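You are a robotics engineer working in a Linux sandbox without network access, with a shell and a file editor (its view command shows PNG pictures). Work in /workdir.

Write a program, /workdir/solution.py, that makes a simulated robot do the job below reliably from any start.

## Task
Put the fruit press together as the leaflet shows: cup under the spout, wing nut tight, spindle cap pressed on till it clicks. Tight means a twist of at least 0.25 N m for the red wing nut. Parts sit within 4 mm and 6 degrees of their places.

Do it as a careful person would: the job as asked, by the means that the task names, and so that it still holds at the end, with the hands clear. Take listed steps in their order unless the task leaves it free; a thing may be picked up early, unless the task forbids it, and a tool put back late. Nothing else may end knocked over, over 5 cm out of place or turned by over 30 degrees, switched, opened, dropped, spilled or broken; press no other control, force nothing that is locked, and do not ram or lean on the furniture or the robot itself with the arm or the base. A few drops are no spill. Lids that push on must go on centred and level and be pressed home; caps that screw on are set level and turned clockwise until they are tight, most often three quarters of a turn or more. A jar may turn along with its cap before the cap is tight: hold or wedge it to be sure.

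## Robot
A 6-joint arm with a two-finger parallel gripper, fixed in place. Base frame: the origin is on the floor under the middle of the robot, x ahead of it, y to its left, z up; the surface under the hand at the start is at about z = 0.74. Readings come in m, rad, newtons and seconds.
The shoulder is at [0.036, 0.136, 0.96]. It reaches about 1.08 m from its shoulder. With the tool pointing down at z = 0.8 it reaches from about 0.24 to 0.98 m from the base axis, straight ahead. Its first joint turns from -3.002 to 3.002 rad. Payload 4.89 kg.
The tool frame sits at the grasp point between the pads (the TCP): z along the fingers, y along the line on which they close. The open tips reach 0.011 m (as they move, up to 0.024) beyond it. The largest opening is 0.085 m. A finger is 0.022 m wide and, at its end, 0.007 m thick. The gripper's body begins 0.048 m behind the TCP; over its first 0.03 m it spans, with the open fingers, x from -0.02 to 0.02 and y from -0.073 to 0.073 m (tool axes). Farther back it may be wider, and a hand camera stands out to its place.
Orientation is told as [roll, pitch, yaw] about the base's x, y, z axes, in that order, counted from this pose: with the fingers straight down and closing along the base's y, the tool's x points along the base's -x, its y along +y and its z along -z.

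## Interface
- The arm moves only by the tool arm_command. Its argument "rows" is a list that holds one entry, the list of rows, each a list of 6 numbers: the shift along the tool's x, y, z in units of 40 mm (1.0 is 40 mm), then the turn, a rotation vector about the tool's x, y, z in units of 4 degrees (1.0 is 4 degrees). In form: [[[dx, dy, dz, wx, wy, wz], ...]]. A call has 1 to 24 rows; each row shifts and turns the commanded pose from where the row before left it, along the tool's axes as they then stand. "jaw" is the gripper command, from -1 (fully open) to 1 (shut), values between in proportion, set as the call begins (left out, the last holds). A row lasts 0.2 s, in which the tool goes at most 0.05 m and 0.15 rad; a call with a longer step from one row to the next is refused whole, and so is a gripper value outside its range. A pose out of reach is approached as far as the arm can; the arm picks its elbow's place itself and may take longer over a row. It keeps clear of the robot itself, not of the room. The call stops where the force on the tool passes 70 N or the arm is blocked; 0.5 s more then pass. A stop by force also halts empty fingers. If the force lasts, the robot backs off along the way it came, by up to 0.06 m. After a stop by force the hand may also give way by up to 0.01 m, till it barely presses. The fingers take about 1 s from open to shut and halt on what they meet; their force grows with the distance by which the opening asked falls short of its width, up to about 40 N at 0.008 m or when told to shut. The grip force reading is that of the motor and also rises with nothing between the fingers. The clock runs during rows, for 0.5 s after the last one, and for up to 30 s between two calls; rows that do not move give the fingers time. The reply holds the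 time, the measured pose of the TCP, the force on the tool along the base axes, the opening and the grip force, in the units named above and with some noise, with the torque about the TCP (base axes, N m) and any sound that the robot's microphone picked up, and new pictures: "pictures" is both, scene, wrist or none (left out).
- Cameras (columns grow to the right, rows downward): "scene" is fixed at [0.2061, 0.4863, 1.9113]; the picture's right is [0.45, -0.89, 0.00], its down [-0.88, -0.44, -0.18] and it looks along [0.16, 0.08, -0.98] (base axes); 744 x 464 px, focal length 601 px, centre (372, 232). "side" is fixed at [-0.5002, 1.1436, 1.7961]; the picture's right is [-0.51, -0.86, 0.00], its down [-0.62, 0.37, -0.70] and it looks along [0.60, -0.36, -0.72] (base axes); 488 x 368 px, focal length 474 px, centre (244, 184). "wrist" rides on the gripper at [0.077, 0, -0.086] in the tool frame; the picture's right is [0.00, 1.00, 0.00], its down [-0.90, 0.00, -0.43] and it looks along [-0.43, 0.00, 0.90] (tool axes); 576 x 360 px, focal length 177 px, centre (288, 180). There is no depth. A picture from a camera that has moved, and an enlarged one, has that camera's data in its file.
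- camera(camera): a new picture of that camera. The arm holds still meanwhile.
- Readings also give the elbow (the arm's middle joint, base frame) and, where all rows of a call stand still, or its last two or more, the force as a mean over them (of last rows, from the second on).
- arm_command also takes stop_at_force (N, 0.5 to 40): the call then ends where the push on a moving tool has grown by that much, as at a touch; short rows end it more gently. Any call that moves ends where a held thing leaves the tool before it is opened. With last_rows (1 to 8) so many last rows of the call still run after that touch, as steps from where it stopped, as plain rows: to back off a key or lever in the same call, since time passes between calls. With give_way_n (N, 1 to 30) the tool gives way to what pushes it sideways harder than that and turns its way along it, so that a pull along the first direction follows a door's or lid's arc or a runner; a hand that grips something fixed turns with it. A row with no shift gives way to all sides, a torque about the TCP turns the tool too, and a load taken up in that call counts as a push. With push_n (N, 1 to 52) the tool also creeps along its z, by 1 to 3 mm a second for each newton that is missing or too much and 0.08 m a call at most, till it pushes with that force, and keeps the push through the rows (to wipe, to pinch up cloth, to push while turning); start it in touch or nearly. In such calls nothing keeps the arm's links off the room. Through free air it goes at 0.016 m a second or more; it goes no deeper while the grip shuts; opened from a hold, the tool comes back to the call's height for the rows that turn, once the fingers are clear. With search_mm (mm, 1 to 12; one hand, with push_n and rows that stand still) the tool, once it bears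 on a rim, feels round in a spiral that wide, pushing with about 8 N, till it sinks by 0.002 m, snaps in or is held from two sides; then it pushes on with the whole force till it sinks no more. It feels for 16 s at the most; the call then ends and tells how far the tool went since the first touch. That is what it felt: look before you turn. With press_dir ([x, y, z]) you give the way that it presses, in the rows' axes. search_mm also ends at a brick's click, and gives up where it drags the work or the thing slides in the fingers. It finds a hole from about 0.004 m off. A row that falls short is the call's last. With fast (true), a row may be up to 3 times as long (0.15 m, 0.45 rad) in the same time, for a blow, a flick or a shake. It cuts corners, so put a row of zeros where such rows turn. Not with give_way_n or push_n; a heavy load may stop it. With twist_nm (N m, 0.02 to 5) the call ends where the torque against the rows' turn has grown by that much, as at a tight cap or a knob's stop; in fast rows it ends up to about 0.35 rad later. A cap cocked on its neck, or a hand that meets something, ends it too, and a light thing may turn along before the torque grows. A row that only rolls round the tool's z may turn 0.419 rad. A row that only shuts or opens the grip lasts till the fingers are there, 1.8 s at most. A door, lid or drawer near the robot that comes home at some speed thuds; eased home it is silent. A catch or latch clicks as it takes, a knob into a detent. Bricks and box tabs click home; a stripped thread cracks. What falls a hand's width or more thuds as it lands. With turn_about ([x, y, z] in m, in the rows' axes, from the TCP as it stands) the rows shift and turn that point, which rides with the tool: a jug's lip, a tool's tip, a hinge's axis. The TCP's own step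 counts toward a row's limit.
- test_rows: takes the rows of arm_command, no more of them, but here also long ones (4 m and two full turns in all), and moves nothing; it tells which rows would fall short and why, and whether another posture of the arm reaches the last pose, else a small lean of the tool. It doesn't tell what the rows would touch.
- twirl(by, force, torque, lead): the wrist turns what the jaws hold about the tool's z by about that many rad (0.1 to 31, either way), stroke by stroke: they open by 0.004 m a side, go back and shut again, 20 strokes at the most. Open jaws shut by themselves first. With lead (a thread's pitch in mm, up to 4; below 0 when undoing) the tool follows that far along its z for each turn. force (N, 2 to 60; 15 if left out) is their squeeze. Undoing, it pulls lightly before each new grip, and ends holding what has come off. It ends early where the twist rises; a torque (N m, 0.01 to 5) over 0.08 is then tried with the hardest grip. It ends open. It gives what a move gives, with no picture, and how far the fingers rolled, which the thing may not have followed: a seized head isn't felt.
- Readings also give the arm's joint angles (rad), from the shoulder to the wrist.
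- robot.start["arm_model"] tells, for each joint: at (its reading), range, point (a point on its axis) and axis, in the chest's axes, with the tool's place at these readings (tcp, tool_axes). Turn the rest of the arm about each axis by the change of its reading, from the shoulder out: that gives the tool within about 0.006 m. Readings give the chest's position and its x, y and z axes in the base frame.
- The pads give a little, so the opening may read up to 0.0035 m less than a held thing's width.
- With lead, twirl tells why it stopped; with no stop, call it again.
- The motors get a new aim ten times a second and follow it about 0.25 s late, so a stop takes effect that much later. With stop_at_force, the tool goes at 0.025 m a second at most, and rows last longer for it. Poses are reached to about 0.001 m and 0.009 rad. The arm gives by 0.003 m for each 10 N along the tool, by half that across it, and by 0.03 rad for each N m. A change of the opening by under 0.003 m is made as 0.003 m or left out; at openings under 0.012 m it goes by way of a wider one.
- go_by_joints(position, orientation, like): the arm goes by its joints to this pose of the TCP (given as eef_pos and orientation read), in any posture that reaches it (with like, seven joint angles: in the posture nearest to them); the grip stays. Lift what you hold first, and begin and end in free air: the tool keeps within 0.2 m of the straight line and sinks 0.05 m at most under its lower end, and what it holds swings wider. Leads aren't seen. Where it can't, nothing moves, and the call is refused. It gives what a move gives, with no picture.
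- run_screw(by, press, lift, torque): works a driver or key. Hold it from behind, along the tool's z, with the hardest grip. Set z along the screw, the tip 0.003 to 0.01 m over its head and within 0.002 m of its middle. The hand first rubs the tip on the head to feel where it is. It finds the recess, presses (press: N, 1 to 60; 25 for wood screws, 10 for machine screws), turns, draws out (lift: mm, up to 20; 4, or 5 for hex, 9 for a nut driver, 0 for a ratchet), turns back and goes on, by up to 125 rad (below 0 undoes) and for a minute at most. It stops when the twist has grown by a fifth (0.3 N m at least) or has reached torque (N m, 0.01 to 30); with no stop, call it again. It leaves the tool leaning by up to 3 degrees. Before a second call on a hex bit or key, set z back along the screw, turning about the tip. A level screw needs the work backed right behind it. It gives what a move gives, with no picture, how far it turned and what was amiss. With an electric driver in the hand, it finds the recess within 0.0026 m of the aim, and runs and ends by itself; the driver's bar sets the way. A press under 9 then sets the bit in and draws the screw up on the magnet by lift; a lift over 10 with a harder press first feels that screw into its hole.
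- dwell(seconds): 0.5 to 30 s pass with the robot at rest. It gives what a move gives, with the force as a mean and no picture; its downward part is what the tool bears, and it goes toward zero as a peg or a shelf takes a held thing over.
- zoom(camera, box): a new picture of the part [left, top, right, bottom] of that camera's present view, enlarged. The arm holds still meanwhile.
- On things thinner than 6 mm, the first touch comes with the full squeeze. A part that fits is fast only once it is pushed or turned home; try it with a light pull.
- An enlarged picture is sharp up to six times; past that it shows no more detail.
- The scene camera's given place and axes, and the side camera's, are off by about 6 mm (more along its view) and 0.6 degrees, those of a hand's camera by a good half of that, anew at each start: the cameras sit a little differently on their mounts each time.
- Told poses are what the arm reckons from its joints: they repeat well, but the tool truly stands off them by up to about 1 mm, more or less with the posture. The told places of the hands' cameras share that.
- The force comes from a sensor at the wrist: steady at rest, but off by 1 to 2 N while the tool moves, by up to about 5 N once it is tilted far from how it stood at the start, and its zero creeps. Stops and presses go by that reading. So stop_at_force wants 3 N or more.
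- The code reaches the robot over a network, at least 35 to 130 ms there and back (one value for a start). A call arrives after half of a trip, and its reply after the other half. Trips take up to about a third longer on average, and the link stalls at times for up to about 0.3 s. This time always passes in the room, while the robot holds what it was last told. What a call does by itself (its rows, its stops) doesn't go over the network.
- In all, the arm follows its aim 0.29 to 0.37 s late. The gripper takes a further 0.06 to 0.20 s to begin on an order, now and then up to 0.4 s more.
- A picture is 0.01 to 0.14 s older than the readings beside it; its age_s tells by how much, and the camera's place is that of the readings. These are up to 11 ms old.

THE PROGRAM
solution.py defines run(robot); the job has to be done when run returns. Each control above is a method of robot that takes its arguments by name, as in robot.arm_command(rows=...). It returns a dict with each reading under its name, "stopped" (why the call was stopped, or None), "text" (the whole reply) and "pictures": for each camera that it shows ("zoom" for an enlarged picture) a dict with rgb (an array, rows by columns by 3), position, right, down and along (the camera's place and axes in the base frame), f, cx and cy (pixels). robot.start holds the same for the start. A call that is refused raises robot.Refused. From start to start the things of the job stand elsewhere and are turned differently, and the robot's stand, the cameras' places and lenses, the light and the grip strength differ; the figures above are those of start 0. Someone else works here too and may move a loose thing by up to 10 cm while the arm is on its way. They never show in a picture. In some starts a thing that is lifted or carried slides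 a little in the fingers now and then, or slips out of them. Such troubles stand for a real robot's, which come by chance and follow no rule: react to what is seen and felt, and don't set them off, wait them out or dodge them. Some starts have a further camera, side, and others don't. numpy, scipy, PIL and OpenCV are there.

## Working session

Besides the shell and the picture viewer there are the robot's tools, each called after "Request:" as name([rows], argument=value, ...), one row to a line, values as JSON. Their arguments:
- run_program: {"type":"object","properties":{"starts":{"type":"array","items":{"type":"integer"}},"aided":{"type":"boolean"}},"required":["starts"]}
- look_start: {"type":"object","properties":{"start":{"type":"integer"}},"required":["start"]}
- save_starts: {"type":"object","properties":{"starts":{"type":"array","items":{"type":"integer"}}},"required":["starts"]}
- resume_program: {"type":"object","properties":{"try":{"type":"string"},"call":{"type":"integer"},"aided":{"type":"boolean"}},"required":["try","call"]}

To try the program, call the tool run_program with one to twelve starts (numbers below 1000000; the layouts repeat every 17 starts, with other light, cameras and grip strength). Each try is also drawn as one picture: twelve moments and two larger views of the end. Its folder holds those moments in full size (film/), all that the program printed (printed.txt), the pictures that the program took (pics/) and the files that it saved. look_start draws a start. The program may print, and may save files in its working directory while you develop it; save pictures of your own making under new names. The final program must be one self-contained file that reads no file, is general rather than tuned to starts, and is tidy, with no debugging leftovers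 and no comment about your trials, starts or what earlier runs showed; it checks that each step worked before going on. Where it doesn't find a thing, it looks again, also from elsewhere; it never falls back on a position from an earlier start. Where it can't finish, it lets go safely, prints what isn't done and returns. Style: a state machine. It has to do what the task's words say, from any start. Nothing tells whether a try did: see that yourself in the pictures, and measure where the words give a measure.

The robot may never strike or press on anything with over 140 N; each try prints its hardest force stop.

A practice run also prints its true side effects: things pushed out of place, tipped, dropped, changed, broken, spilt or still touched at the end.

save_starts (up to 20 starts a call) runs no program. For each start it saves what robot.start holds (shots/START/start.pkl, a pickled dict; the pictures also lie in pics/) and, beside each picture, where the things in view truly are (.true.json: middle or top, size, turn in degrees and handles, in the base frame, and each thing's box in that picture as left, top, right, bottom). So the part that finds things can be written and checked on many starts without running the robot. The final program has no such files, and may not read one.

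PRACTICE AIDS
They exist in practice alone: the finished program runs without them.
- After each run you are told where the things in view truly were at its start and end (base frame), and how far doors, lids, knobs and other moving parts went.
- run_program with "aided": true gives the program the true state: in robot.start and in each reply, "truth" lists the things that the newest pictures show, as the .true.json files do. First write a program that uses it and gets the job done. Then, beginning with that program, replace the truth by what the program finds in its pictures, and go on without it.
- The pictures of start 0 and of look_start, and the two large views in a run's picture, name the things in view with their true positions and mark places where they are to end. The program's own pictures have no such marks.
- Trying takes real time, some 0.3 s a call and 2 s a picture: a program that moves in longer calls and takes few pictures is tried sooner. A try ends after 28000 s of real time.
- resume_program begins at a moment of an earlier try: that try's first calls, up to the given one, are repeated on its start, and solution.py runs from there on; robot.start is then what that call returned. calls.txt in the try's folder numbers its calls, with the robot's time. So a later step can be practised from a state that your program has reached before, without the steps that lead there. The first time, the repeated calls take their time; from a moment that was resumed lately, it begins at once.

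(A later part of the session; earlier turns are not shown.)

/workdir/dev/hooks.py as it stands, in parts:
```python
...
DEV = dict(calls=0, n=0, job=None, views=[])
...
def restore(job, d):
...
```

```bash
cd /workdir && cat dev/sim.py dev/resume.py dev/hooks.py dev/build.sh dev/ed.py dev/sm.py dev/mm.py
```

```text
# offline plan simulator: python3 sim.py [seeds]
from truth import *
import time
RUNS={0:'016_start0',1:'016_start1',2:'000_layout2',3:'016_start3',4:'013_start4',5:'000_layout5',6:'018_start40',7:'018_start41',8:'016_start8',9:'018_start43',10:'018_start44',11:'018_start45',12:'018_start46',13:'018_start47',14:'016_start14',15:'016_start15',16:'016_start16'}
def first_job(n):
    S=pickle.load(open(rundir(RUNS[n])+'/states.pkl','rb'))
    cs=[c for c in sorted(S) if S[c]['state']=='choose'] or [c for c in sorted(S) if S[c]['state']=='calibrate']
    j=job_at(RUNS[n],cs[0]); j.fitted={}; j.part=j.step=None; return j
def displace(j,part,rng):
    table=cv2.convexHull(np.float32(j.world.footprints)); R=j.world.riders(part)
    for _ in range(200):
        T=turned(shifted(part.place,rng.uniform(50,100)*heading(rng.uniform(0,6.3))),rng.uniform(-.5,.5)*Z,part.middle); t=part.at(T)
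        if all(t.apart(o,16)>12 for o in j.world.without(part,*R)) and cv2.pointPolygonTest(table,t.middle[:2],True)>-10: j.world.put(part,T); return True
FALL=os.environ.get('FALL')
def fall(j,part,rng):
    table=cv2.convexHull(np.float32(j.world.footprints))
    for k in range(2000):
        T=flat(*(part.middle+rng.uniform(0,85+k/20)*heading(rng.uniform(0,6.3)))[:2],0,rng.uniform(0,6.3))@part.kind.rests[-1]; t=part.at(T)
        if all(t.apart(o,4)>0 for o in j.world.without(part)) and cv2.pointPolygonTest(table,t.middle[:2],True)>-10: part.place,part.carrier=T,None; return
def simulate(n,seed=None):
    j=first_job(n); w=j.world; out=[]; rng=np.random.default_rng(seed); worst=0
    victim=None if seed is None else rng.choice([t for t in w.things if t.carrier is None and t.kind is not LEAFLET])
    if FALL: victim=None; falls=rng.integers(dict(cup=1,stave=10,board=2,block=2)[FALL])*(2 if FALL=='board' else 1)
    if os.environ.get('STAND'): victim=w.first(STAND)
    for it in range(60):
        t0=time.process_time()
        try: s=j.choose()
        except GiveUp as e: out.append('GIVEUP '+str(e)); break
        worst=max(worst,time.process_time()-t0)
        if s==j.finish: out.append('ok'); break
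        if s in (j.survey,j.inspect): out.append('NOPLAN '+j.part.kind.name); break
        j.tries['went for the part']+=1
        if victim is not None and (j.part.bottom is victim or victim.kind is STAND):
            displace(j,victim,rng); out.append('*%s@%.0f*'%(victim.kind.name,reach_of(victim.middle))); victim=None; continue
        if FALL and j.part.kind.name==FALL and falls>=0 and j.step.base is not RACK and j.step.base:
            falls-=1
            if falls<0: fall(j,j.part,rng); out.append('*fell@%.0f*'%reach_of(j.part.middle)); continue
        st,p=j.step,j.part; lean=np.degrees(j.hold.pitch)
        fr=room(p.place@j.hold.tool,j.hold.pinch.opening,w.without(p)); gr=room(j.seat()@j.goal@j.hold.tool,j.hold.pinch.width+LET_GO,w.without(p))
        if (falls<0 if FALL else seed is None or not st.name and not st.base or abs(lean)>1):
            if st.kind is not STAVE or abs(lean)>1 or j.hold.pinch.width>10: out.append('%s%s%s(%.0f/%.0f%s)'%('' if st.name else '~' if not st.base else '^',st.kind.name[:5],' L%.0f'%lean if abs(lean)>1 else '',fr,gr,' w70' if j.hold.pinch.width==70 else ''))
        w.put(p,j.home())
        if 0.1<tilt_of(p.place)<0.9: p.place=flat(*p.middle[:2],0,yaw_of(p.place))@p.kind.rests[0]
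        pass; p.carrier=st.base and w.first(st.base)
        if st.name: j.tick_off()
        if FALL and falls<0 and st.name: out.append('ok'); break
    print(n,seed,' '.join(out),'cpu%.0f'%worst,flush=True)
if __name__=='__main__':
    for n in (eval(sys.argv[1]) if len(sys.argv)>1 else range(17)):
        for seed in (eval(sys.argv[2]) if len(sys.argv)>2 else [None]): simulate(n,seed if seed is None else 100*n+seed)
# usage: resume.py run call [state] [extra python]  -> builds solution.py that resumes there
import sys,glob,pickle,base64,subprocess
r=sorted(glob.glob(f'/workdir/runs/{sys.argv[1]}*'),key=len)[0]; S=pickle.load(open(r+'/states.pkl','rb')); c=int(sys.argv[2])
d=dict(S[c],calls=c)
s="DEV['resume'] = %r\n"%base64.b64encode(pickle.dumps(d))
if len(sys.argv)>3 and sys.argv[3]: s+="DEV['state'] = %r\n"%sys.argv[3]
if len(sys.argv)>4: s+=sys.argv[4]+'\n'
open('/workdir/dev/_resume.py','w').write(s)
subprocess.run(['/workdir/dev/build.sh','dev/hooks.py','dev/_resume.py']+sys.argv[5:]); print(r,c,d['state'],d['step'])
# ---- dev hooks
import pickle, time, os, sys, traceback, base64
np.set_printoptions(precision=2, suppress=True, linewidth=200)
DEV = dict(calls=0, n=0, job=None, views=[])
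KNOWN = ('time_s', 'eef_pos', 'orientation', 'force', 'mean force', 'wrist_torque', 'grip_width', 'finger_force', 'joint angles', 'elbow', "joints allow a turn about the tool's z of", 'chest position', 'chest axes', 'truth', '')
_log = []
_print = print
def print(*a, **k):
    line = ' '.join(str(x) for x in a); _log.append(line)
    if line.startswith(('Giving', 'Not fitted', 'The press', '!')): _print(line)
def fmt(T): return '[%.1f %.1f %.1f | %.1f %.1f %.1f]' % (*T[:3, 3], *np.degrees(turn_of(T)))
def _wrap_robot(robot):
    class R:
        start = robot.start; Refused = robot.Refused
        def __getattr__(s, n):
            f = getattr(robot, n)
            def g(**k):
                r = f(**k); DEV['calls'] += 1
                if 'truth' in r and r['truth']: DEV['truth'] = r['truth']
                if n in ('zoom', 'camera'): DEV['piccall'] = DEV['calls']
                else:
                    extra = {a: b for a, b in k.items() if a != 'rows'}
                    snd = [l for l in r['text'].split('\n') if l.split(':')[0] not in KNOWN]
                    snd = [l.replace('the force on the tool changed by as much as was asked', 'touch').replace("; the commanded pose now lies on the row's line, as far along as the tool got", '') for l in snd]
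                    if r['stopped'] or snd or (extra and 'fast' not in extra) or DEV.get('verbose'):
                        print('   #%d t%.1f' % (DEV['calls'], r['time_s']), *('%s=%.2f' % x for x in extra.items() if x[0] != 'fast'), 'z%.1f' % (r['eef_pos'][2] * 1e3 - 740), 'F', r['force'], 'M', r['wrist_torque'], 'w%.1f/%.0fN' % (r['grip_width'] * 1e3, r['finger_force']), *snd, 'STOP' if r['stopped'] else '')
                return r
            return g
    return R()
_look = Cameras.look
def look(self, name, points=None):
    v = _look(self, name, points); v.truth = DEV.get('truth'); v.call = DEV['calls']; v.n = DEV['n']; DEV['n'] += 1; v.tool, v.opening = self.arm.tool, self.arm.opening; DEV['views'].append(v); return v
Cameras.look = look
def _overlay(v, things, name):
    DEV['shots'][v.call] = dict(name=name, n=v.n, place=v.place, grey=v.grey, tool=v.tool, opening=v.opening, things=[(t.kind.name, t.place) for t in things], held=[(t.kind.name, t.place) for t in v.screens if t.kind], truth=v.truth)
_likeness = likeness
def likeness(view, thing, others):
    m = _likeness(view, thing, others); DEV.setdefault('marks', []).append((thing.kind.name if thing.kind else '?', m)); return m
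_centre = World.centre
def centre(self, view):
    st = self.first(STAND); p0 = st.place; ok = _centre(self, view); end = Thing(SPINDLE_END, st.place)
    print('   centre %.2f' % Outline(view, end, self.riders(st)).support(), fmt(inverse(p0) @ st.place)); return ok
World.centre = centre
def dump(job, state):
    T = job.world.things + ([job.part] if job.part is not None and job.part not in job.world.things else [])
    ix = lambda t: None if t is None else T.index(t)
    return dict(state=state, things=[(t.kind.name, t.place, ix(t.carrier), t in job.world.things) for t in T], fitted={k: ix(v) for k, v in job.fitted.items()},
                part=ix(job.part), step=job.step and job.step.name, hold=job.hold and (job.hold.tool, tuple(job.hold.pinch), job.hold.pitch), goal=job.goal,
                load=job.load and job.load.place, pinched=job.arm.pinched_to, stepdef=job.step and (job.step.name, job.step.kind.name, job.step.base and job.step.base.name, job.step.place, job.step.hover, job.step.short), corr=job.cameras.corrections, greys=job.cameras.greys, tool=job.arm.tool, bearing=job.bearing,
                whole={k: {a: (b if a != 'rgb' else b.shape) for a, b in p.items()} for k, p in job.cameras.whole.items()},
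                extra={k: v for k, v in vars(job).items() if k in ('calibrated', 'tries', 'turned', 'strokes')}, footprints=job.world.footprints)
def restore(job, d):
    K = {k.name: k for k in globals().values() if isinstance(k, Kind)}
    T = [Thing(K[n].shape, p, K[n]) for n, p, c, _ in d['things']]
    for t, (_, _, c, _) in zip(T, d['things']): t.carrier = None if c is None else T[c]
    job.world.things = [t for t, x in zip(T, d['things']) if x[3]]; job.fitted = {k: T[v] for k, v in d['fitted'].items()}
    job.part = None if d['part'] is None else T[d['part']]; job.step = next((s for s in STEPS if s.name == d['step']), d.get('stepdef') and Step(d['stepdef'][0], K[d['stepdef'][1]], K.get(d['stepdef'][2]), *d['stepdef'][3:])); job.arm.pinched_to = d.get('pinched')
    job.hold = d['hold'] and Hold(d['hold'][0], Pinch(*d['hold'][1]), d['hold'][2]); job.goal = d['goal']
    job.load = None if d['load'] is None else job.part.at(d['load'])
    job.cameras.corrections, job.cameras.greys, job.arm.tool, job.bearing = d['corr'], d['greys'], d['tool'], d['bearing']
    job.cameras.whole = {k: {**p, 'rgb': np.zeros(p['rgb'], np.uint8)} for k, p in d['whole'].items()}
    vars(job).update(d['extra']); job.world.footprints = d['footprints']
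def truth_things(things):
    out = []
    for t in things:
        c = np.array(t['centre']) * 1e3; y = np.radians(t['yaw']); n = t['name']; z = t['foot_top_z'][0] * 1e3
        if n == 'press stand': y -= np.pi / 2; out.append((STAND, flat(*(c - 42 * heading(y))[:2], z, y), t))
        elif 'cup' in n: out.append((CUP, flat(*c[:2], z, y), t))
        elif 'pan' in n: y -= np.pi / 2; out.append((PAN, flat(*(c - 18.5 * heading(y))[:2], z, y), t))
        elif 'cage' in n: out.append((CAGE, flat(*c[:2], z, y + np.pi / 10), t))
        elif n == 'stave': out.append((STAVE, flat(*c[:2], z, y), t))
        elif 'board' in n: y += np.pi / 2; out.append((BOARD, flat(*(c - 28 * heading(y))[:2], z, y), t))
        elif 'block' in n: out.append((BLOCK, flat(*c[:2], z, y + np.pi / 2), t))
    return out
def _versus(job):
    s = ''; T = truth_things(DEV['truth']); L = job.world.all_of(STAND)[:1] + (job.world.all_of(CAGE)[:1] if 'cage' in job.fitted else []) + (job.world.all_of(PAN)[:1] if 'pan' in job.fitted and job.step.kind is BOARD else [])
    if job.part is not None: L.append(job.part.at(job.arm.tool @ job.load.place) if job.load else job.part)
    for t in L:
        c = [(np.linalg.norm(P[:3, 3] - t.place[:3, 3]), P, d) for k, P, d in T if k is t.kind]
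        if c and min(c, key=lambda x: x[0])[0] < 30:
            _, P, d = min(c, key=lambda x: x[0])
            s += ' T%s(%.1f %.1f %.1f %.0f t%s)' % (t.kind.name, *(t.place - P)[:3, 3], np.degrees(wrap(yaw_of(t.place) - yaw_of(P), 2 * np.pi / (t.kind.turns or 1000))), d['tilt'])
    return s
def _name(job): return '' if not job.step else job.step.name or ('^' if job.step.base else '~') + job.step.kind.name
def _traced(job, name):
    f = getattr(Job, name)
    def g():
        DEV['states'][DEV['calls']] = DEV['states'].get(DEV['calls']) or dump(job, name)
        DEV['views'].clear(); DEV['marks'] = []; t0 = time.process_time(); c0 = DEV['calls']
        before = {t: t.place for t in job.world.things}; load = job.load and job.load.place
        try: return f(job)
        except (ValueError, IndexError): print('!' + traceback.format_exc()[-500:]); raise
        finally:
            best = {}
            for k, m in DEV['marks']: best.setdefault(k, []).append(round(m, 2))
            s = '%s %s #%d-%d cpu%.1f' % (_name(job), name.upper(), c0, DEV['calls'], time.process_time() - t0)
            s += ''.join(' %s:%s' % (k, ','.join('%.2f' % x for x in sorted(v)[::-1][:4])) for k, v in best.items())
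            for t in job.world.things:
                if t in before and (t.carrier is None or t is job.part or t.kind is CAGE) and name != 'calibrate':
                    if gap(before[t], t.place)[0] > .02 and not (t.carrier and np.allclose(inverse(before[t.carrier]) @ before[t], inverse(t.carrier.place) @ t.place, atol=1e-3)):
                        s += ' d%s%s' % (t.kind.name, fmt(inverse(before[t]) @ t.place))
            if name == 'choose' and job.hold: s += ' pitch %.0f tip %s roll %.1f/%.1f' % (np.degrees(job.hold.pitch), job.hold.pinch.tip, posture(job.part.place @ job.hold.tool).roll, posture(job.arm.tool).roll)
            if job.load and load is not None and not np.allclose(load, job.load.place): s += ' slide' + fmt(job.load.place @ inverse(load))
            if name == 'calibrate': s += ' cam' + fmt(job.cameras.corrections['wrist']) + ' stand' + fmt(job.world.all_of(STAND)[0].place)
            if name == 'survey': s += '\n' + '; '.join('%s %.0f %.0f %.0f' % (t.kind.name, *t.place[:2, 3], np.degrees(yaw_of(t.place))) for t in job.world.things if t.kind is not STAVE)
            if DEV.get('truth') and DEV['views']: s += _versus(job)
            if name != 'tick_off': print(s, flush=True)
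            for v in DEV['views']: _overlay(v, job.world.things, '%s %s' % (_name(job), name))
            if DEV.get('stop') and DEV['stop'](job, name): raise SystemExit
    return g
def run(robot):
    DEV['states'] = {}; DEV['shots'] = {}
    r = _wrap_robot(robot)
    if DEV.get('resume'):
        d = pickle.loads(base64.b64decode(DEV['resume'])); DEV['calls'] = d['calls']
        r.start = {**robot.start, 'pictures': {k: {**p, 'rgb': np.zeros(p['rgb'], np.uint8)} for k, p in d['whole'].items()}}
        if 'eef_pos' not in r.start: r.start = {**r.dwell(seconds=0.5), 'pictures': r.start['pictures']}
    job = Job(r)
    for name in STATES: setattr(job, name, _traced(job, name))
    try:
        if DEV.get('resume'):
            restore(job, d); job.survey = getattr(job, DEV.get('state') or d['state'])
        job.run()
    except SystemExit: pass
    except Exception: print('!' + traceback.format_exc()[-700:])
    finally: open('log.txt', 'w').write('\n'.join(_log) + '\n'); import resource; _print('fitted', len(job.fitted), 'rss', resource.getrusage(resource.RUSAGE_SELF).ru_maxrss // 1024); pickle.dump(DEV['states'], open('states.pkl', 'wb')); pickle.dump(DEV['shots'], open('views.pkl', 'wb'))
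STATES = [n for n in 'abandon survey calibrate choose approach aim grasp carry align shove withdraw insert release check tick_off finish drag screw regrip tighten press retrieve inspect recover'.split() if hasattr(Job, n)]
def final_errors(truth):
    T = truth_things(truth); S = [P for k, P, d in T if k is STAND]
    if not S: return 'no stand'
    out = []; st = []
    for k, P, d in T:
        L = inverse(S[0]) @ P
        if k is STAVE:
            e = min(((np.linalg.norm((L - G)[:3, 3]), abs(np.degrees(wrap(yaw_of(L) - yaw_of(G), np.pi)))) for G in (flat(0, 0, 84, i * np.pi / 5) @ flat(62, 0, 0, np.pi / 2) for i in range(10))))
            st.append((*e, d['tilt']))
        elif k is not STAND:
            G = {CUP: flat(124, 0, 16), PAN: flat(0, 0, 80), CAGE: flat(0, 0, 84), BOARD: flat(0, 0, 84), BLOCK: flat(0, 20 * np.sign(L[1, 3]), 120)}[k]
            per = {CUP: 1e-3, PAN: 2 * np.pi, CAGE: np.pi / 5}.get(k, np.pi)
            out.append('%s %.1f/%.0f/%s' % (k.name, np.linalg.norm((L - G)[:3, 3]), np.degrees(wrap(yaw_of(L), per)), d['tilt']))
    return ' '.join(out) + ' staves(%d) %s' % (len(st), st and '%.1f/%.0f/%.0f' % tuple(np.max(st, 0)))
_finish = Job.finish
def finish(self):
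    r = _finish(self)
    if DEV.get('truth'):
        self.cameras.look('scene'); print('!' + final_errors(DEV['truth']))
    return r
Job.finish = finish
#!/bin/bash
# usage: dev/build.sh [extra dev files...]  -> solution.py (and dev/lib.py without the extras)
cd /workdir
python3 - "$@" <<'P'
import sys,glob
parts=[open(f).read().strip('\n') for f in sorted(glob.glob('src/*.py'))]
lib='\n\n\n'.join(parts)+'\n'
open('dev/lib.py','w').write(lib)
open('solution.py','w').write(lib+''.join('\n\n'+open(f).read() for f in sys.argv[1:]))
P
python3 -m py_compile solution.py
def sub(f,a,b,n=1):
    f='/workdir/'+f; s=open(f).read(); assert s.count(a)>=1,(f,a); open(f,'w').write(s.replace(a,b) if n==0 else s.replace(a,b,n))
def method(f,name,new,indent='    '):
    """replace a def (to the next def/class/comment at the same or lower indent)"""
    import re
    f='/workdir/'+f; s=open(f).read(); a=s.index('\n'+indent+'def '+name+'(')+1
    m=re.search(r'\n\n+(?=%s(def |@|# )|class |def |# |[A-Z_]+ = )'%indent if indent else r'\n\n+(?=\S)',s[a:]); b=a+m.start() if m else len(s.rstrip('\n'))
    open(f,'w').write(s[:a]+new.strip('\n')+s[b:] if new.strip() else s[:a].rstrip('\n')+s[b:])
G,M,R,V,P,A,W,J=['src/%s.py'%n for n in '10_geometry 20_models 30_robot_model 40_vision 50_planning 60_arm 65_world 70_job'.split()]
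# compact summary of a run: per step, the shorts / check marks / unusual states
import sys,re,glob
for r in sorted(sum((glob.glob('/workdir/runs/'+a) for a in sys.argv[1:]),[])):
    try: L=open(r+'/log.txt').read().split('\n')
    except Exception: print(r,'no log'); continue
    out=[]; cur=None; pend=''; seq=''
    ab=dict(CHOOSE='',APPROACH='a',AIM='i',GRASP='g',CARRY='c',ALIGN='l',INSERT='',RELEASE='',CHECK='',SCREW='s',REGRIP='',TIGHTEN='T',PRESS='P',DRAG='D',SHOVE='S',WITHDRAW='W')
    for l in L:
        m=re.match(r'(.*?) ?([A-Z]{3,}) #(\d+)-',l)
        if m:
            if m[1]!=cur:
                if cur: out.append('%s@%s %s'%(cur.replace('stave ','s'),c0,seq.replace('aigcl','')))
                cur,seq,c0=m[1],'',m[3]
            seq+=ab.get(m[2],'<%s@%s>'%(m[2].lower(),m[3]))+(pend if m[2]!='SCREW' else ''); pend=''
        elif l.startswith('   short'): pend+='%.0f,'%float(l.split()[1])
        elif l.startswith('   check'): v=[float(x) for x in re.findall(r'-?[\d.]+',l)]; pend+='(%.2f'%v[0]+(' %.0f %.0f %.0f %.0f %.0f %.0f'%tuple(v[1:]) if max(map(abs,v[1:]))>2.5 else '')+')'
        elif l.startswith("   centre"): pass
        elif l.startswith(("Giving",'!','Trace')): pend+=' '+l[:60]
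    out.append('%s@%s %s'%(cur,c0,seq+pend))
    print(r.split('/')[-1]+':',re.sub(r'(ig?s){3,}',lambda m:'s*%d'%m[0].count('s'),'; '.join(out))[:1500],'\n')
# usage: mm.py cols scale run:call[:n] ...   (n: no dots; call may be a range a-b)
from truth import *
cols,sc=int(sys.argv[1]),float(sys.argv[2]); ims=[]
for a in sys.argv[3:]:
    r,cs,*o=a.split(':'); C=sorted(pickle.load(open(rundir(r)+'/views.pkl','rb')))
    for cc in cs.split(','):
        lo,hi=(list(map(int,cc.split('-')))*2)[:2]
        for c in [c for c in C if lo<=c<=hi] or [min(c for c in C if c>=lo)]:
            v,T,H=shot(r,c); im=drawn(v,T,H,1.5*max(1,sc),not o); k=sc*576/im.shape[1]; im=cv2.resize(im,None,fx=k,fy=k,interpolation=cv2.INTER_AREA)
            cv2.putText(im,'%s %d %s'%(r.split('_')[-1],c,v.d['name']),(4,14),0,.5,(0,255,255),1); ims.append(im[:int(360*sc)])
grid(ims,cols,'/workdir/pics/m1.png')
```

```bash
cd /workdir && python3 dev/resume.py 028_start138 294 "" "DEV['stop']=lambda j,n: n=='tick_off' and sum(k.startswith('board') for k in j.fitted)==2" && (cd dev; (FALL=stave python3 sim.py 'range(17)' '[1]' > /tmp/sim_stave.txt 2>&1 &) )
```

```text
/workdir/runs/028_start138 294 recover 
```

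Request:
resume_program(try="028_start138", call=294, aided=true)

```text
start 138: the program ran to its end; ended at 732 s after 57 calls; force stops 0; side effects: none; picture: runs/029_start138/film.png
truly, at the start (base frame, m): press stand middle [0.422, 0.617, 0.845], turned 45.0 degrees; blue juice cup middle [0.344, 0.511, 0.766], turned 158.0 degrees; white juice pan middle [0.332, 0.842, 0.751], turned 140.0 degrees; hoop cage middle [0.046, 0.807, 0.773], turned -77.0 degrees; stave middle [0.619, 0.531, 0.792], turned -51.0 degrees; stave middle [0.648, 0.496, 0.792], turned -51.0 degrees; stave middle [0.676, 0.462, 0.792], turned -51.0 degrees; stave middle [0.705, 0.427, 0.792], turned -51.0 degrees; stave middle [0.733, 0.392, 0.792], turned -51.0 degrees; stave middle [0.657, 0.562, 0.792], turned -51.0 degrees; stave middle [0.685, 0.527, 0.792], turned -51.0 degrees; stave middle [0.714, 0.492, 0.792], turned -51.0 degrees; stave middle [0.742, 0.457, 0.792], turned -51.0 degrees; stave middle [0.77, 0.422, 0.792], turned -51.0 degrees; half-round pressing board middle [0.602, 0.41, 0.761], turned -49.0 degrees; pressing block middle [0.582, 0.277, 0.759], turned 37.0 degrees
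truly, at the end (base frame, m): press stand middle [0.422, 0.617, 0.845], turned 45.0 degrees; blue juice cup middle [0.48, 0.559, 0.782], turned 52.0 degrees; white juice pan middle [0.406, 0.633, 0.831], turned 45.0 degrees; hoop cage middle [0.394, 0.646, 0.857], turned -64.0 degrees; stave middle [0.384, 0.708, 0.868], turned 8.0 degrees; stave middle [0.422, 0.701, 0.868], turned -28.0 degrees; stave middle [0.449, 0.674, 0.868], turned 116.0 degrees; stave middle [0.455, 0.636, 0.868], turned 80.0 degrees; stave middle [0.35, 0.691, 0.868], turned 44.0 degrees; stave middle [0.338, 0.619, 0.868], turned 116.0 degrees; stave middle [0.437, 0.602, 0.868], turned 44.0 degrees; stave middle [0.332, 0.657, 0.868], turned 80.0 degrees; stave middle [0.402, 0.585, 0.868], turned 8.0 degrees; stave middle [0.365, 0.591, 0.868], turned -28.0 degrees; half-round pressing board middle [0.553, 0.476, 0.759], turned 40.0 degrees; pressing block middle [0.582, 0.277, 0.759], turned 37.0 degrees
Giving up: was interrupted too often.
Not fitted: board 2, block 1, block 2, plate, wing nut, cap.
!cup 0.0/-0/0 pan 0.9/0/0 cage 1.8/-1/0 board 279.8/-5/119 block 427.0/-8/0 staves(10) 1.8/1/0
fitted 14 rss 167
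```

```bash
cd /workdir && cut -c1-260 runs/029_start138/log.txt | head -80; cat runs/029_start138/calls.txt | tail -30 | cut -c1-200
```

```text
^board RECOVER #294-295 cpu0.0
^board RETRIEVE #295-295 cpu0.0
^board INSPECT #295-302 cpu45.0 board:0.37,0.36,0.36,0.34 Tstand(-0.4 -0.4 -0.2 -0 t0) Tcage(0.5 0.0 -0.2 1 t0) Tpan(-0.9 0.8 -0.2 -1 t0)
^board RECOVER #302-303 cpu0.0
^board CHOOSE #303-303 cpu0.1 pitch -0 tip [28  0 17] roll -2.2/-2.2
   #304 t647.2 jaw=0.02 z299.3 F [0.5, -0.3, 0.6] M [0.04, 0.07, 0.0] w41.6/0N 
^board APPROACH #303-306 cpu0.8 board:0.76 rack:0.84,0.84,0.31,0.23 plate:0.00 block:0.70,0.59 dboard[0.5 -0.1 -0.0 | 0.0 -0.0 0.1] dblock[-1.4 -3.3 0.0 | 0.0 0.0 -0.4] dblock[0.1 1.3 -0.0 | 0.0 -0.0 -0.4] Tstand(-0.4 -0.4 -0.2 -0 t0) Tcage(0.5 0.0 -0.2 1 t0) 
   #308 t654.3 stop_at_force=6.00 z92.4 F [0.1, -0.5, 1.1] M [0.07, 0.01, 0.01] w41.6/0N 
^board AIM #306-309 cpu0.2 board:0.79 dboard[-0.1 0.4 0.0 | -0.0 -0.0 0.1] Tstand(-0.4 -0.4 -0.2 -0 t0) Tcage(0.5 0.0 -0.2 1 t0) Tpan(-0.9 0.8 -0.2 -1 t0)
   #311 t658.1 stop_at_force=4.00 z41.1 F [-0.2, -0.2, 1.0] M [0.03, -0.03, 0.03] w41.6/0N 
   #312 t660.1 jaw=0.70 z41.2 F [-0.1, 0.1, 1.1] M [-0.01, -0.01, 0.02] w20.0/35N 
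^board GRASP #309-313 cpu0.0
   centre 0.78 [-0.1 0.0 0.0 | 0.0 -0.0 0.0]
^board CARRY #313-316 cpu0.4 cage:0.49 dstand[-0.1 0.0 0.0 | 0.0 -0.0 0.0] dcage[-1.2 -0.2 0.0 | -0.1 0.5 -0.4] Tstand(-0.5 -0.3 -0.2 -0 t0) Tcage(-0.7 0.0 -0.2 0 t0) Tpan(-0.9 0.9 -0.2 -1 t0)
^board ALIGN #316-320 cpu1.4 slide[0.7 0.1 5.6 | -0.1 -0.5 -0.1] Tstand(-0.5 -0.3 -0.2 -0 t0) Tcage(-0.7 0.0 -0.2 0 t0) Tpan(-0.9 0.9 -0.2 -1 t0)
   #321 t675.8 stop_at_force=5.00 z219.8 F [0.7, -0.7, 1.0] M [0.15, 0.08, 0.01] w20.0/35N stopped in row 14: touch STOP
   short 0.8 [0.0 0.0 0.0 | 0.0 0.0 0.0]
^board INSERT #320-321 cpu0.0
   #322 t677.1 jaw=0.02 z219.8 F [0.4, 0.0, 0.7] M [0.0, 0.06, 0.0] w42.1/0N 
^board RELEASE #321-323 cpu0.0
^board CHECK #323-324 cpu1.2 board:0.71,0.71,0.13,0.12 dboard[0.4 0.5 -0.0 | -0.0 0.0 -0.4] Tstand(-0.5 -0.3 -0.2 -0 t0) Tcage(-0.7 0.0 -0.2 0 t0) Tpan(-0.9 0.9 -0.2 -1 t0)
board 1 CHOOSE #324-324 cpu0.1 pitch -0 tip [20.5  0.  34.3] roll -1.5/0.1
   #325 t681.8 jaw=0.27 z263.2 F [0.1, -0.2, 0.3] M [0.03, 0.02, -0.01] w31.3/0N 
board 1 APPROACH #324-326 cpu0.1
board 1 AIM #326-327 cpu0.2 board:0.74 dboard[-0.3 -0.7 0.1 | -0.0 0.2 -0.0] Tstand(-0.5 -0.3 -0.2 -0 t0) Tcage(-0.7 0.0 -0.2 0 t0) Tpan(-0.9 0.9 -0.2 -1 t0)
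   #329 t688.9 stop_at_force=4.00 z231.7 F [0.6, 0.1, 3.3] M [0.03, 0.02, 0.02] w31.3/0N 
   #330 t690.4 jaw=0.72 z232.8 F [0.6, 0.1, 5.6] M [-0.04, 0.04, 0.01] w18.9/35N 
board 1 GRASP #327-331 cpu0.0
board 1 ALIGN #331-335 cpu4.4 slide[0.9 0.1 1.4 | -0.1 -0.2 -0.4] Tstand(-0.5 -0.3 -0.2 -0 t0) Tcage(-0.7 0.0 -0.2 0 t0) Tpan(-0.9 0.9 -0.2 -1 t0)
   #336 t704.2 stop_at_force=5.00 z202.2 F [0.2, -0.3, 0.0] M [0.04, 0.03, 0.02] w18.9/35N 
   #337 t705.4 stop_at_force=5.00 z199.0 F [0.0, -0.2, -0.2] M [0.03, 0.0, 0.02] w18.9/35N 
   short 51.1 [0.0 0.0 0.0 | 0.0 0.0 0.0]
   #339 t707.3 stop_at_force=5.00 z199.4 F [-0.4, 0.4, -0.6] M [-0.01, 0.03, 0.0] w18.9/35N 
   #340 t708.8 stop_at_force=5.00 z199.5 F [0.8, 0.8, 0.1] M [0.06, 0.02, -0.01] w18.9/35N 
   #341 t710.0 stop_at_force=5.00 z199.7 F [0.1, 0.0, 0.1] M [0.05, 0.08, 0.0] w18.9/35N 
board 1 SHOVE #335-342 cpu0.1 Tstand(-0.5 -0.3 -0.2 -0 t0) Tcage(-1.7 2.0 -0.2 0 t0) Tpan(-0.9 0.9 -0.2 -1 t0)
   #343 t716.5 stop_at_force=5.00 z159.9 F [0.4, -0.3, 0.3] M [0.05, 0.05, 0.01] w18.9/35N 
   #345 t719.5 stop_at_force=5.00 z144.7 F [0.5, 0.3, 0.9] M [-0.03, 0.09, 0.02] w18.9/35N stopped in row 12: touch STOP
   short -3.2 [0.0 0.0 0.0 | 0.0 0.0 0.0]
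board 1 INSERT #342-345 cpu0.1 Tstand(-0.5 -0.3 -0.2 -0 t0) Tcage(-1.7 2.0 -0.2 0 t0) Tpan(-0.9 0.9 -0.2 -1 t0)
   #346 t721.3 jaw=0.46 z144.7 F [0.4, -0.1, 1.0] M [0.01, 0.05, 0.02] w22.8/0N 
board 1 RELEASE #345-347 cpu0.1
   check 0.45 [0.6 -0.2 0.0 | 0.1 0.0 -0.3]
board 1 CHECK #347-348 cpu1.8 board:0.47,0.47,0.45,0.44 dboard[0.6 -0.2 0.0 | 0.1 0.0 -0.3] Tstand(-0.5 -0.3 -0.2 -0 t0) Tcage(-1.7 2.0 -0.2 0 t0) Tpan(-0.9 0.9 -0.2 -1 t0)
board 1 CHOOSE #348-348 cpu0.0 pitch -0 tip [20.5  0.  34.3] roll -1.5/-1.5
board 1 RECOVER #348-349 cpu0.0
board 1 CHOOSE #349-349 cpu0.0 pitch -0 tip [20.5  0.  34.3] roll -1.5/-1.5
board 1 RECOVER #349-349 cpu0.0
board 1 CHOOSE #349-349 cpu0.0 pitch -0 tip [20.5  0.  34.3] roll -1.5/-1.5
board 1 RECOVER #349-349 cpu0.0
board 1 CHOOSE #349-349 cpu0.0 pitch -0 tip [20.5  0.  34.3] roll -1.5/-1.5
board 1 RECOVER #349-349 cpu0.0
board 1 CHOOSE #349-349 cpu0.0 pitch -0 tip [20.5  0.  34.3] roll -1.5/-1.5
board 1 RECOVER #349-349 cpu0.0
board 1 CHOOSE #349-349 cpu0.0 pitch -0 tip [20.5  0.  34.3] roll -1.5/-1.5
board 1 RECOVER #349-349 cpu0.0
board 1 CHOOSE #349-349 cpu0.0 pitch -0 tip [20.5  0.  34.3] roll -1.5/-1.5
board 1 RECOVER #349-349 cpu0.0
board 1 CHOOSE #349-349 cpu0.0 pitch -0 tip [20.5  0.  34.3] roll -1.5/-1.5
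board 1 RECOVER #349-349 cpu0.0
board 1 CHOOSE #349-349 cpu0.0 pitch -0 tip [20.5  0.  34.3] roll -1.5/-1.5
board 1 RECOVER #349-349 cpu0.0
Giving up: was interrupted too often.
board 1 ABANDON #349-349 cpu0.0
Not fitted: board 2, block 1, block 2, plate, wing nut, cap.
!cup 0.0/-0/0 pan 0.9/0/0 cage 1.8/-1/0 board 279.8/-5/119 block 427.0/-8/0 staves(10) 1.8/1/0
board 1 FINISH #349-351 cpu0.1 Tstand(-0.5 -0.3 -0.2 -0 t0) Tcage(-1.7 2.0 -0.2 0 t0) Tpan(-0.9 0.9 -0.2 -1 t0)
322 677.1 s arm_command
323 679.2 s arm_command
324 679.2 s zoom
325 681.8 s arm_command
326 685.3 s arm_command
327 685.4 s zoom
328 686.6 s arm_command
329 688.9 s arm_command
330 690.4 s arm_command
331 691.7 s arm_command
332 691.8 s zoom
333 695.5 s arm_command
334 695.6 s zoom
335 698.7 s arm_command
336 704.2 s arm_command
337 705.4 s arm_command
338 705.5 s camera
339 707.3 s arm_command
340 708.8 s arm_command
341 710.0 s arm_command
342 711.3 s arm_command
343 716.5 s arm_command
344 716.6 s camera
345 719.5 s arm_command
346 721.3 s arm_command
347 723.0 s arm_command
348 723.0 s zoom
349 727.3 s arm_command
350 732.3 s arm_command
351 732.3 s camera
```

```bash
cd /workdir && python3 - <<'E'
s=open('dev/hooks.py').read()
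s=s.replace("restore(job, d); job.survey = getattr(job, DEV.get('state') or d['state'])","""restore(job, d); survey = job.survey
            def once(): job.survey = survey; return getattr(job, DEV.get('state') or d['state'])
            job.survey = once""")
open('dev/hooks.py','w').write(s)
E
cat dev/truth.py; cd dev && python3 mm.py 2 1.3 029_start138:296-302; cat /tmp/sim_stave.txt
```

```text
import json,pickle,numpy as np,sys
sys.path.insert(0,'/workdir/dev')
from lib import *
np.set_printoptions(precision=2,suppress=True,linewidth=170)
def truth_things(things):
    out=[]
    for t in things:
        c=np.array(t['centre'])*1e3; y=np.radians(t['yaw']); n=t['name']; z=t['foot_top_z'][0]*1e3
        if n=='press stand': y-=np.pi/2; out.append((STAND,flat(*(c-42*heading(y))[:2],z,y)))
        elif 'cup' in n: out.append((CUP,flat(*c[:2],z,y)))
        elif 'pan' in n: y-=np.pi/2; out.append((PAN,flat(*(c-18.5*heading(y))[:2],z,y)))
        elif 'cage' in n: out.append((CAGE,flat(*c[:2],z,y+np.pi/10)))
        elif n=='stave': out.append((STAVE,flat(*c[:2],z,y)))
        elif 'board' in n: y+=np.pi/2; out.append((BOARD,flat(*(c-28*heading(y))[:2],z,y)))
        elif 'block' in n: out.append((BLOCK,flat(*c[:2],z,y+np.pi/2)))
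    st=[T for k,T in out if k is STAVE]
    if len(st)==10: out.append((RACK,flat(*np.mean([T[:2,3] for T in st],0),740,yaw_of(st[0]))))
    return out
def layout(n):
    return truth_things(json.load(open(f'/workdir/shots/{n%17}/pics/000_scene.true.json'))['things'])
def grid(ims,cols,out):
    h=max(i.shape[0] for i in ims); w=max(i.shape[1] for i in ims); o=[]
    for i in ims:
        c=np.zeros((h,w,3),np.uint8); c[:i.shape[0],:i.shape[1]]=i; o.append(c)
    while len(o)%cols: o.append(np.zeros((h,w,3),np.uint8))
    cv2.imwrite(out,np.vstack([np.hstack(o[k:k+cols]) for k in range(0,len(o),cols)]))
def overlay(view,things,scale=1,step=None,colour=(0,255,0)):
    im=cv2.resize(view.rgb[:,:,::-1].astype(np.uint8),None,fx=scale,fy=scale,interpolation=cv2.INTER_CUBIC)
    for t in things:
        o=Outline(view,t,things)
        for u,v in (o.pixels()[0]+.5)*scale: im[int(v),int(u)]=colour
    return im
import glob,os
def rundir(r):
    return sorted(glob.glob(f'/workdir/runs/{r}*'),key=len)[0] if not os.path.isdir(str(r)) else r
def pic(r,call,name='*'):
    f=glob.glob(f'{rundir(r)}/pics/{call:03d}_{name}.png')[0]
    d=json.load(open(f[:-4]+'.json')); d['rgb']=cv2.imread(f)[:,:,::-1].copy(); return d
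def state(r,call):
    S=pickle.load(open(rundir(r)+'/states.pkl','rb')); k=max(c for c in S if c<=call); return S[k]
def world(d):
    K={k.name:k for k in globals().values() if isinstance(k,Kind)}
    T=[Thing(K[n].shape,p,K[n]) for n,p,c,_ in d['things']]
    for t,(_,_,c,_) in zip(T,d['things']): t.carrier=None if c is None else T[c]
    return T
KINDS={k.name:k for k in list(globals().values()) if isinstance(k,Kind)}
def shot(r,call):
    """view (as the program had it), things, held"""
    d=pickle.load(open(rundir(r)+'/views.pkl','rb'))[call]
    fs=[f for f in sorted(glob.glob(rundir(r)+'/pics/*.png'),key=lambda f:int(os.path.basename(f).split('_')[0])) if not os.path.basename(f).startswith('000')]
    n=max(x['n'] for x in pickle.load(open(rundir(r)+'/views.pkl','rb')).values())+1
    f=fs[len(fs)-n+d['n']]
    p=json.load(open(f[:-4]+'.json')); p['rgb']=cv2.imread(f)[:,:,::-1].copy()
    v=View(p,inverse(camera_pose(p))@d['place'],d['grey'],[hand_at(d['tool'],d['opening'])]); v.d=d; v.pic=p
    mk=lambda L:[Thing(KINDS[n].shape,T,KINDS[n]) for n,T in L]
    return v,mk(d['things']),mk(d['held'])
def drawn(v,things,held=(),scale=1.5,dots=True):
    im=cv2.resize(v.rgb[:,:,::-1].astype(np.uint8),None,fx=scale,fy=scale,interpolation=cv2.INTER_CUBIC); A=list(things)+list(held)
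    for t in A if dots else ():
        if not v.shows(v.project(t.corners)).any(): continue
        o=Outline(v,t,A,most=200,spacing=6)
        for u,w in (o.pixels()[0]+.5)*scale-.5: im[int(w):int(w)+2,int(u):int(u)+2]=(0,255,255) if t in held else (0,255,0)
    return im
def job_at(r,call=10**6):
    """a Job with the state of that moment, without a robot"""
    import types
    d=state(r,call); j=Job.__new__(Job); j.world=World(); T=world(d)
    j.world.things=[t for t,x in zip(T,d['things']) if x[3]]; j.fitted={k:T[v] for k,v in d['fitted'].items()}
    j.part=None if d['part'] is None else T[d['part']]; j.step=next((s for s in STEPS if s.name==d['step']),None)
    j.hold=d['hold'] and Hold(d['hold'][0],Pinch(*d['hold'][1]),d['hold'][2]); j.goal=d['goal']; j.load=None if d['load'] is None else j.part.at(d['load'])
    j.bearing=d['bearing']; j.world.footprints=d['footprints']; j.tries=Counter(); j.d=d
    return j
0 1 *fell@752* ok cpu0
1 101 *fell@925* ~stave L15(1/2) ^stave L30(3/18) ok cpu3
2 201 *fell@860* NOPLAN stave cpu2
3 301 *fell@891* ok cpu0
4 401 *fell@905* ok cpu0
5 501 *fell@988* NOPLAN stave cpu0
6 601 *fell@819* ok cpu1
7 701 *fell@898* NOPLAN stave cpu1
8 801 *fell@805* ok cpu0
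9 901 *fell@803* ok cpu0
10 1001 *fell@892* ok cpu1
11 1101 *fell@856* ok cpu0
12 1201 *fell@782* ok cpu1
13 1301 *fell@700* ok cpu1
14 1401 *fell@941* ok cpu0
15 1501 *fell@764* ok cpu0
16 1601 *fell@807* ok cpu0
```

View /workdir/pics/m1.png

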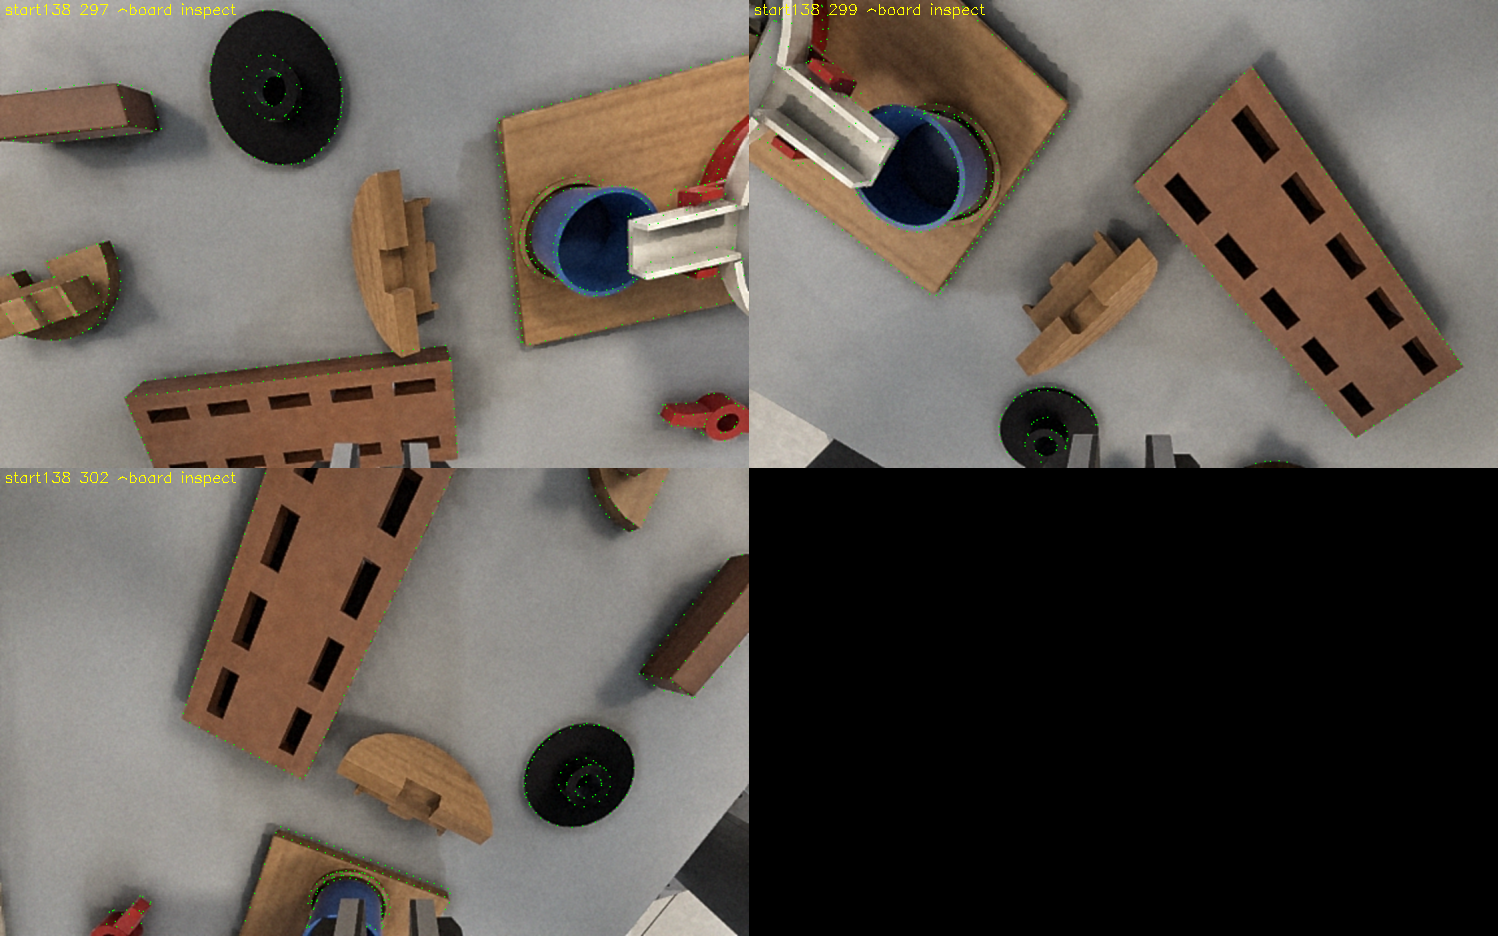

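```bash
cd /workdir && grep -B3 -H "RECOVER" runs/0[0-2]*/log.txt | grep -v "^--" | grep -i "slip\|left\|RECOVER\|thud\|heard" | grep -v 029_ | cut -c1-250 | head -50; cd dev; python3 mm.py 3 0.9 028_start142:339-350
```

```text
runs/012_start12/log.txt-   #43 t113.9 z77.1 F [-0.2, 0.6, -0.3] M [-0.05, -0.04, 0.02] w1.6/0N stopped in row 3: the held thing left the tool; the commanded pose is now the measured one STOP
runs/012_start12/log.txt:board 1 RECOVER #43-48 cpu0.1 Tstand(1.1 0.3 -0.2 0 t0)
runs/012_start14/log.txt-   #73 t172.9 z74.0 F [-0.4, 0.5, 0.3] M [-0.07, -0.05, 0.0] w11.5/0N stopped in row 3: the held thing left the tool; the commanded pose is now the measured one STOP
runs/012_start14/log.txt:board 1 RECOVER #73-78 cpu0.1 Tstand(0.4 -0.0 0.1 -0 t0)
runs/012_start4/log.txt:board 2 RECOVER #73-79 cpu0.2 Tstand(0.8 -1.0 -0.3 -1 t0)
runs/013_start12/log.txt-   #67 t176.4 z214.8 F [-0.8, 0.2, -0.2] M [0.0, -0.11, -0.04] w0.0/20N stopped in row 10: the held thing left the tool; the commanded pose is now the measured one STOP
runs/013_start12/log.txt:pan RECOVER #67-67 cpu0.0
runs/013_start4/log.txt:wing nut RECOVER #181-181 cpu0.0
runs/013_start4/log.txt-   #183 t412.0 z225.5 F [-0.2, -0.7, 7.5] M [-0.08, 0.1, -0.02] w52.8/3N stopped in row 3: the held thing left the tool; the commanded pose is now the measured one STOP
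runs/013_start4/log.txt:wing nut RECOVER #183-185 cpu0.0 Tstand(-0.1 0.0 -0.4 -0 t0)
runs/014_start4/log.txt:cap RECOVER #284-286 cpu0.0 Tstand(0.9 0.8 -0.4 -0 t0)
runs/014_start4/log.txt:cap RECOVER #316-318 cpu0.0 Tstand(2.2 -0.7 -0.4 -1 t0)
runs/014_start4/log.txt:cap RECOVER #360-362 cpu0.0 Tstand(1.8 -0.3 -0.4 -1 t0)
runs/014_start4/log.txt:cap RECOVER #392-394 cpu0.0 Tstand(1.6 0.6 -0.4 -0 t0)
runs/014_start4/log.txt:cap RECOVER #422-424 cpu0.0 Tstand(2.1 0.4 -0.4 -0 t0)
runs/015_start4/log.txt:cap RECOVER #293-295 cpu0.0
runs/015_start4/log.txt:cap RECOVER #334-336 cpu0.0
runs/015_start4/log.txt:cap RECOVER #375-377 cpu0.0
runs/015_start4/log.txt:cap RECOVER #412-414 cpu0.0
runs/015_start4/log.txt:cap RECOVER #453-455 cpu0.0
runs/015_start4/log.txt:cap RECOVER #498-500 cpu0.0
runs/015_start4/log.txt:cap RECOVER #535-537 cpu0.0
runs/015_start4/log.txt:cap RECOVER #572-574 cpu0.0
runs/016_start15/log.txt-   #45 t130.5 z200.7 F [-0.4, 1.5, -0.8] M [-0.19, -0.06, 0.01] w0.0/26N stopped in row 4: the held thing left the tool; the commanded pose is now the measured one STOP
runs/016_start15/log.txt:pan RECOVER #45-48 cpu0.1 Tstand(1.2 0.9 0.2 0 t0) Tpan(2.1 -7.2 -0.0 -2 t0)
runs/016_start6/log.txt-   #25 t124.7 z269.6 F [-0.2, -0.3, -0.4] M [0.03, -0.04, -0.01] w51.2/0N heard: thud stopped in row 13: the held thing left the tool; the commanded pose is now the measured one STOP
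runs/016_start6/log.txt:cup RECOVER #25-28 cpu0.1 Tstand(-0.1 -1.2 0.0 0 t0)
runs/016_start9/log.txt-   #139 t364.9 z229.8 F [1.3, -0.5, 0.0] M [0.08, 0.19, -0.02] w6.7/0N stopped in row 4: the held thing left the tool; the commanded pose is now the measured one STOP
runs/016_start9/log.txt:cage RECOVER #139-142 cpu0.0 Tstand(-0.3 0.9 0.1 0 t0) Tcage(-6.3 -1.3 -0.0 15 t0)
runs/017_start9/log.txt-   #25 t74.0 z211.2 F [0.4, 0.5, 0.2] M [-0.05, 0.07, -0.02] w50.4/0N stopped in row 4: the held thing left the tool; the commanded pose is now the measured one STOP
runs/017_start9/log.txt:cup RECOVER #25-26 cpu0.0
runs/017_start9/log.txt-   #307 t582.1 z306.9 F [1.2, -1.6, 0.3] M [0.24, 0.16, 0.0] w10.1/0N heard: thud stopped in row 22: the held thing left the tool; the commanded pose is now the measured one STOP
runs/017_start9/log.txt:board 1 RECOVER #307-307 cpu0.0
runs/018_start40/log.txt-   #70 t172.3 z278.0 F [0.0, -0.2, -0.2] M [0.02, -0.01, 0.0] w11.2/0N stopped in row 5: the held thing left the tool; the commanded pose is now the measured one STOP
runs/018_start40/log.txt:board 1 RECOVER #70-71 cpu0.0
runs/018_start41/log.txt-   #72 t172.0 z307.1 F [-0.5, 0.2, 0.2] M [-0.01, -0.07, -0.02] w10.3/0N heard: thud stopped in row 14: the held thing left the tool; the commanded pose is now the measured one STOP
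runs/018_start41/log.txt:board 1 RECOVER #72-72 cpu0.0
runs/018_start41/log.txt-   #124 t300.7 z282.5 F [-0.4, -0.2, -0.1] M [0.02, -0.04, -0.02] w10.3/0N heard: thud, thud stopped in row 8: the held thing left the tool; the commanded pose is now the measured one STOP
runs/018_start41/log.txt:board 1 RECOVER #124-124 cpu0.0
runs/018_start41/log.txt-   #173 t423.9 z297.0 F [-1.0, -0.5, 0.0] M [0.05, -0.14, -0.02] w10.3/0N heard: thud stopped in row 3: the held thing left the tool; the commanded pose is now the measured one STOP
runs/018_start41/log.txt:board 1 RECOVER #173-174 cpu0.0
runs/018_start45/log.txt-   #407 t1003.7 push_n=35.00 z240.2 F [-3.1, -3.8, 34.2] M [-0.11, 0.12, 0.05] w0.0/32N heard: snap 
runs/018_start45/log.txt:cap RECOVER #409-410 cpu0.0
runs/018_start45/log.txt-   #437 t1049.5 push_n=35.00 z240.2 F [-3.6, -4.1, 34.4] M [-0.11, 0.16, 0.03] w0.0/32N heard: snap 
runs/018_start45/log.txt:cap RECOVER #439-440 cpu0.0
runs/018_start45/log.txt-   #467 t1095.6 push_n=35.00 z240.2 F [-4.0, -4.6, 35.8] M [-0.19, 0.15, 0.04] w0.0/32N heard: snap 
runs/018_start45/log.txt:cap RECOVER #469-470 cpu0.0
runs/019_start102/log.txt-   #106 t228.1 z168.5 F [-0.5, -0.5, -0.3] M [0.09, -0.07, -0.03] w0.0/26N stopped in row 6: the held thing left the tool; the commanded pose is now the measured one STOP
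runs/019_start102/log.txt:pan RECOVER #106-106 cpu0.0
runs/019_start104/log.txt-   #455 t902.0 z67.1 F [1.0, -0.6, 0.0] M [0.09, 0.14, -0.02] w13.2/0N stopped in row 5: the held thing left the tool; the commanded pose is now the measured one STOP
```

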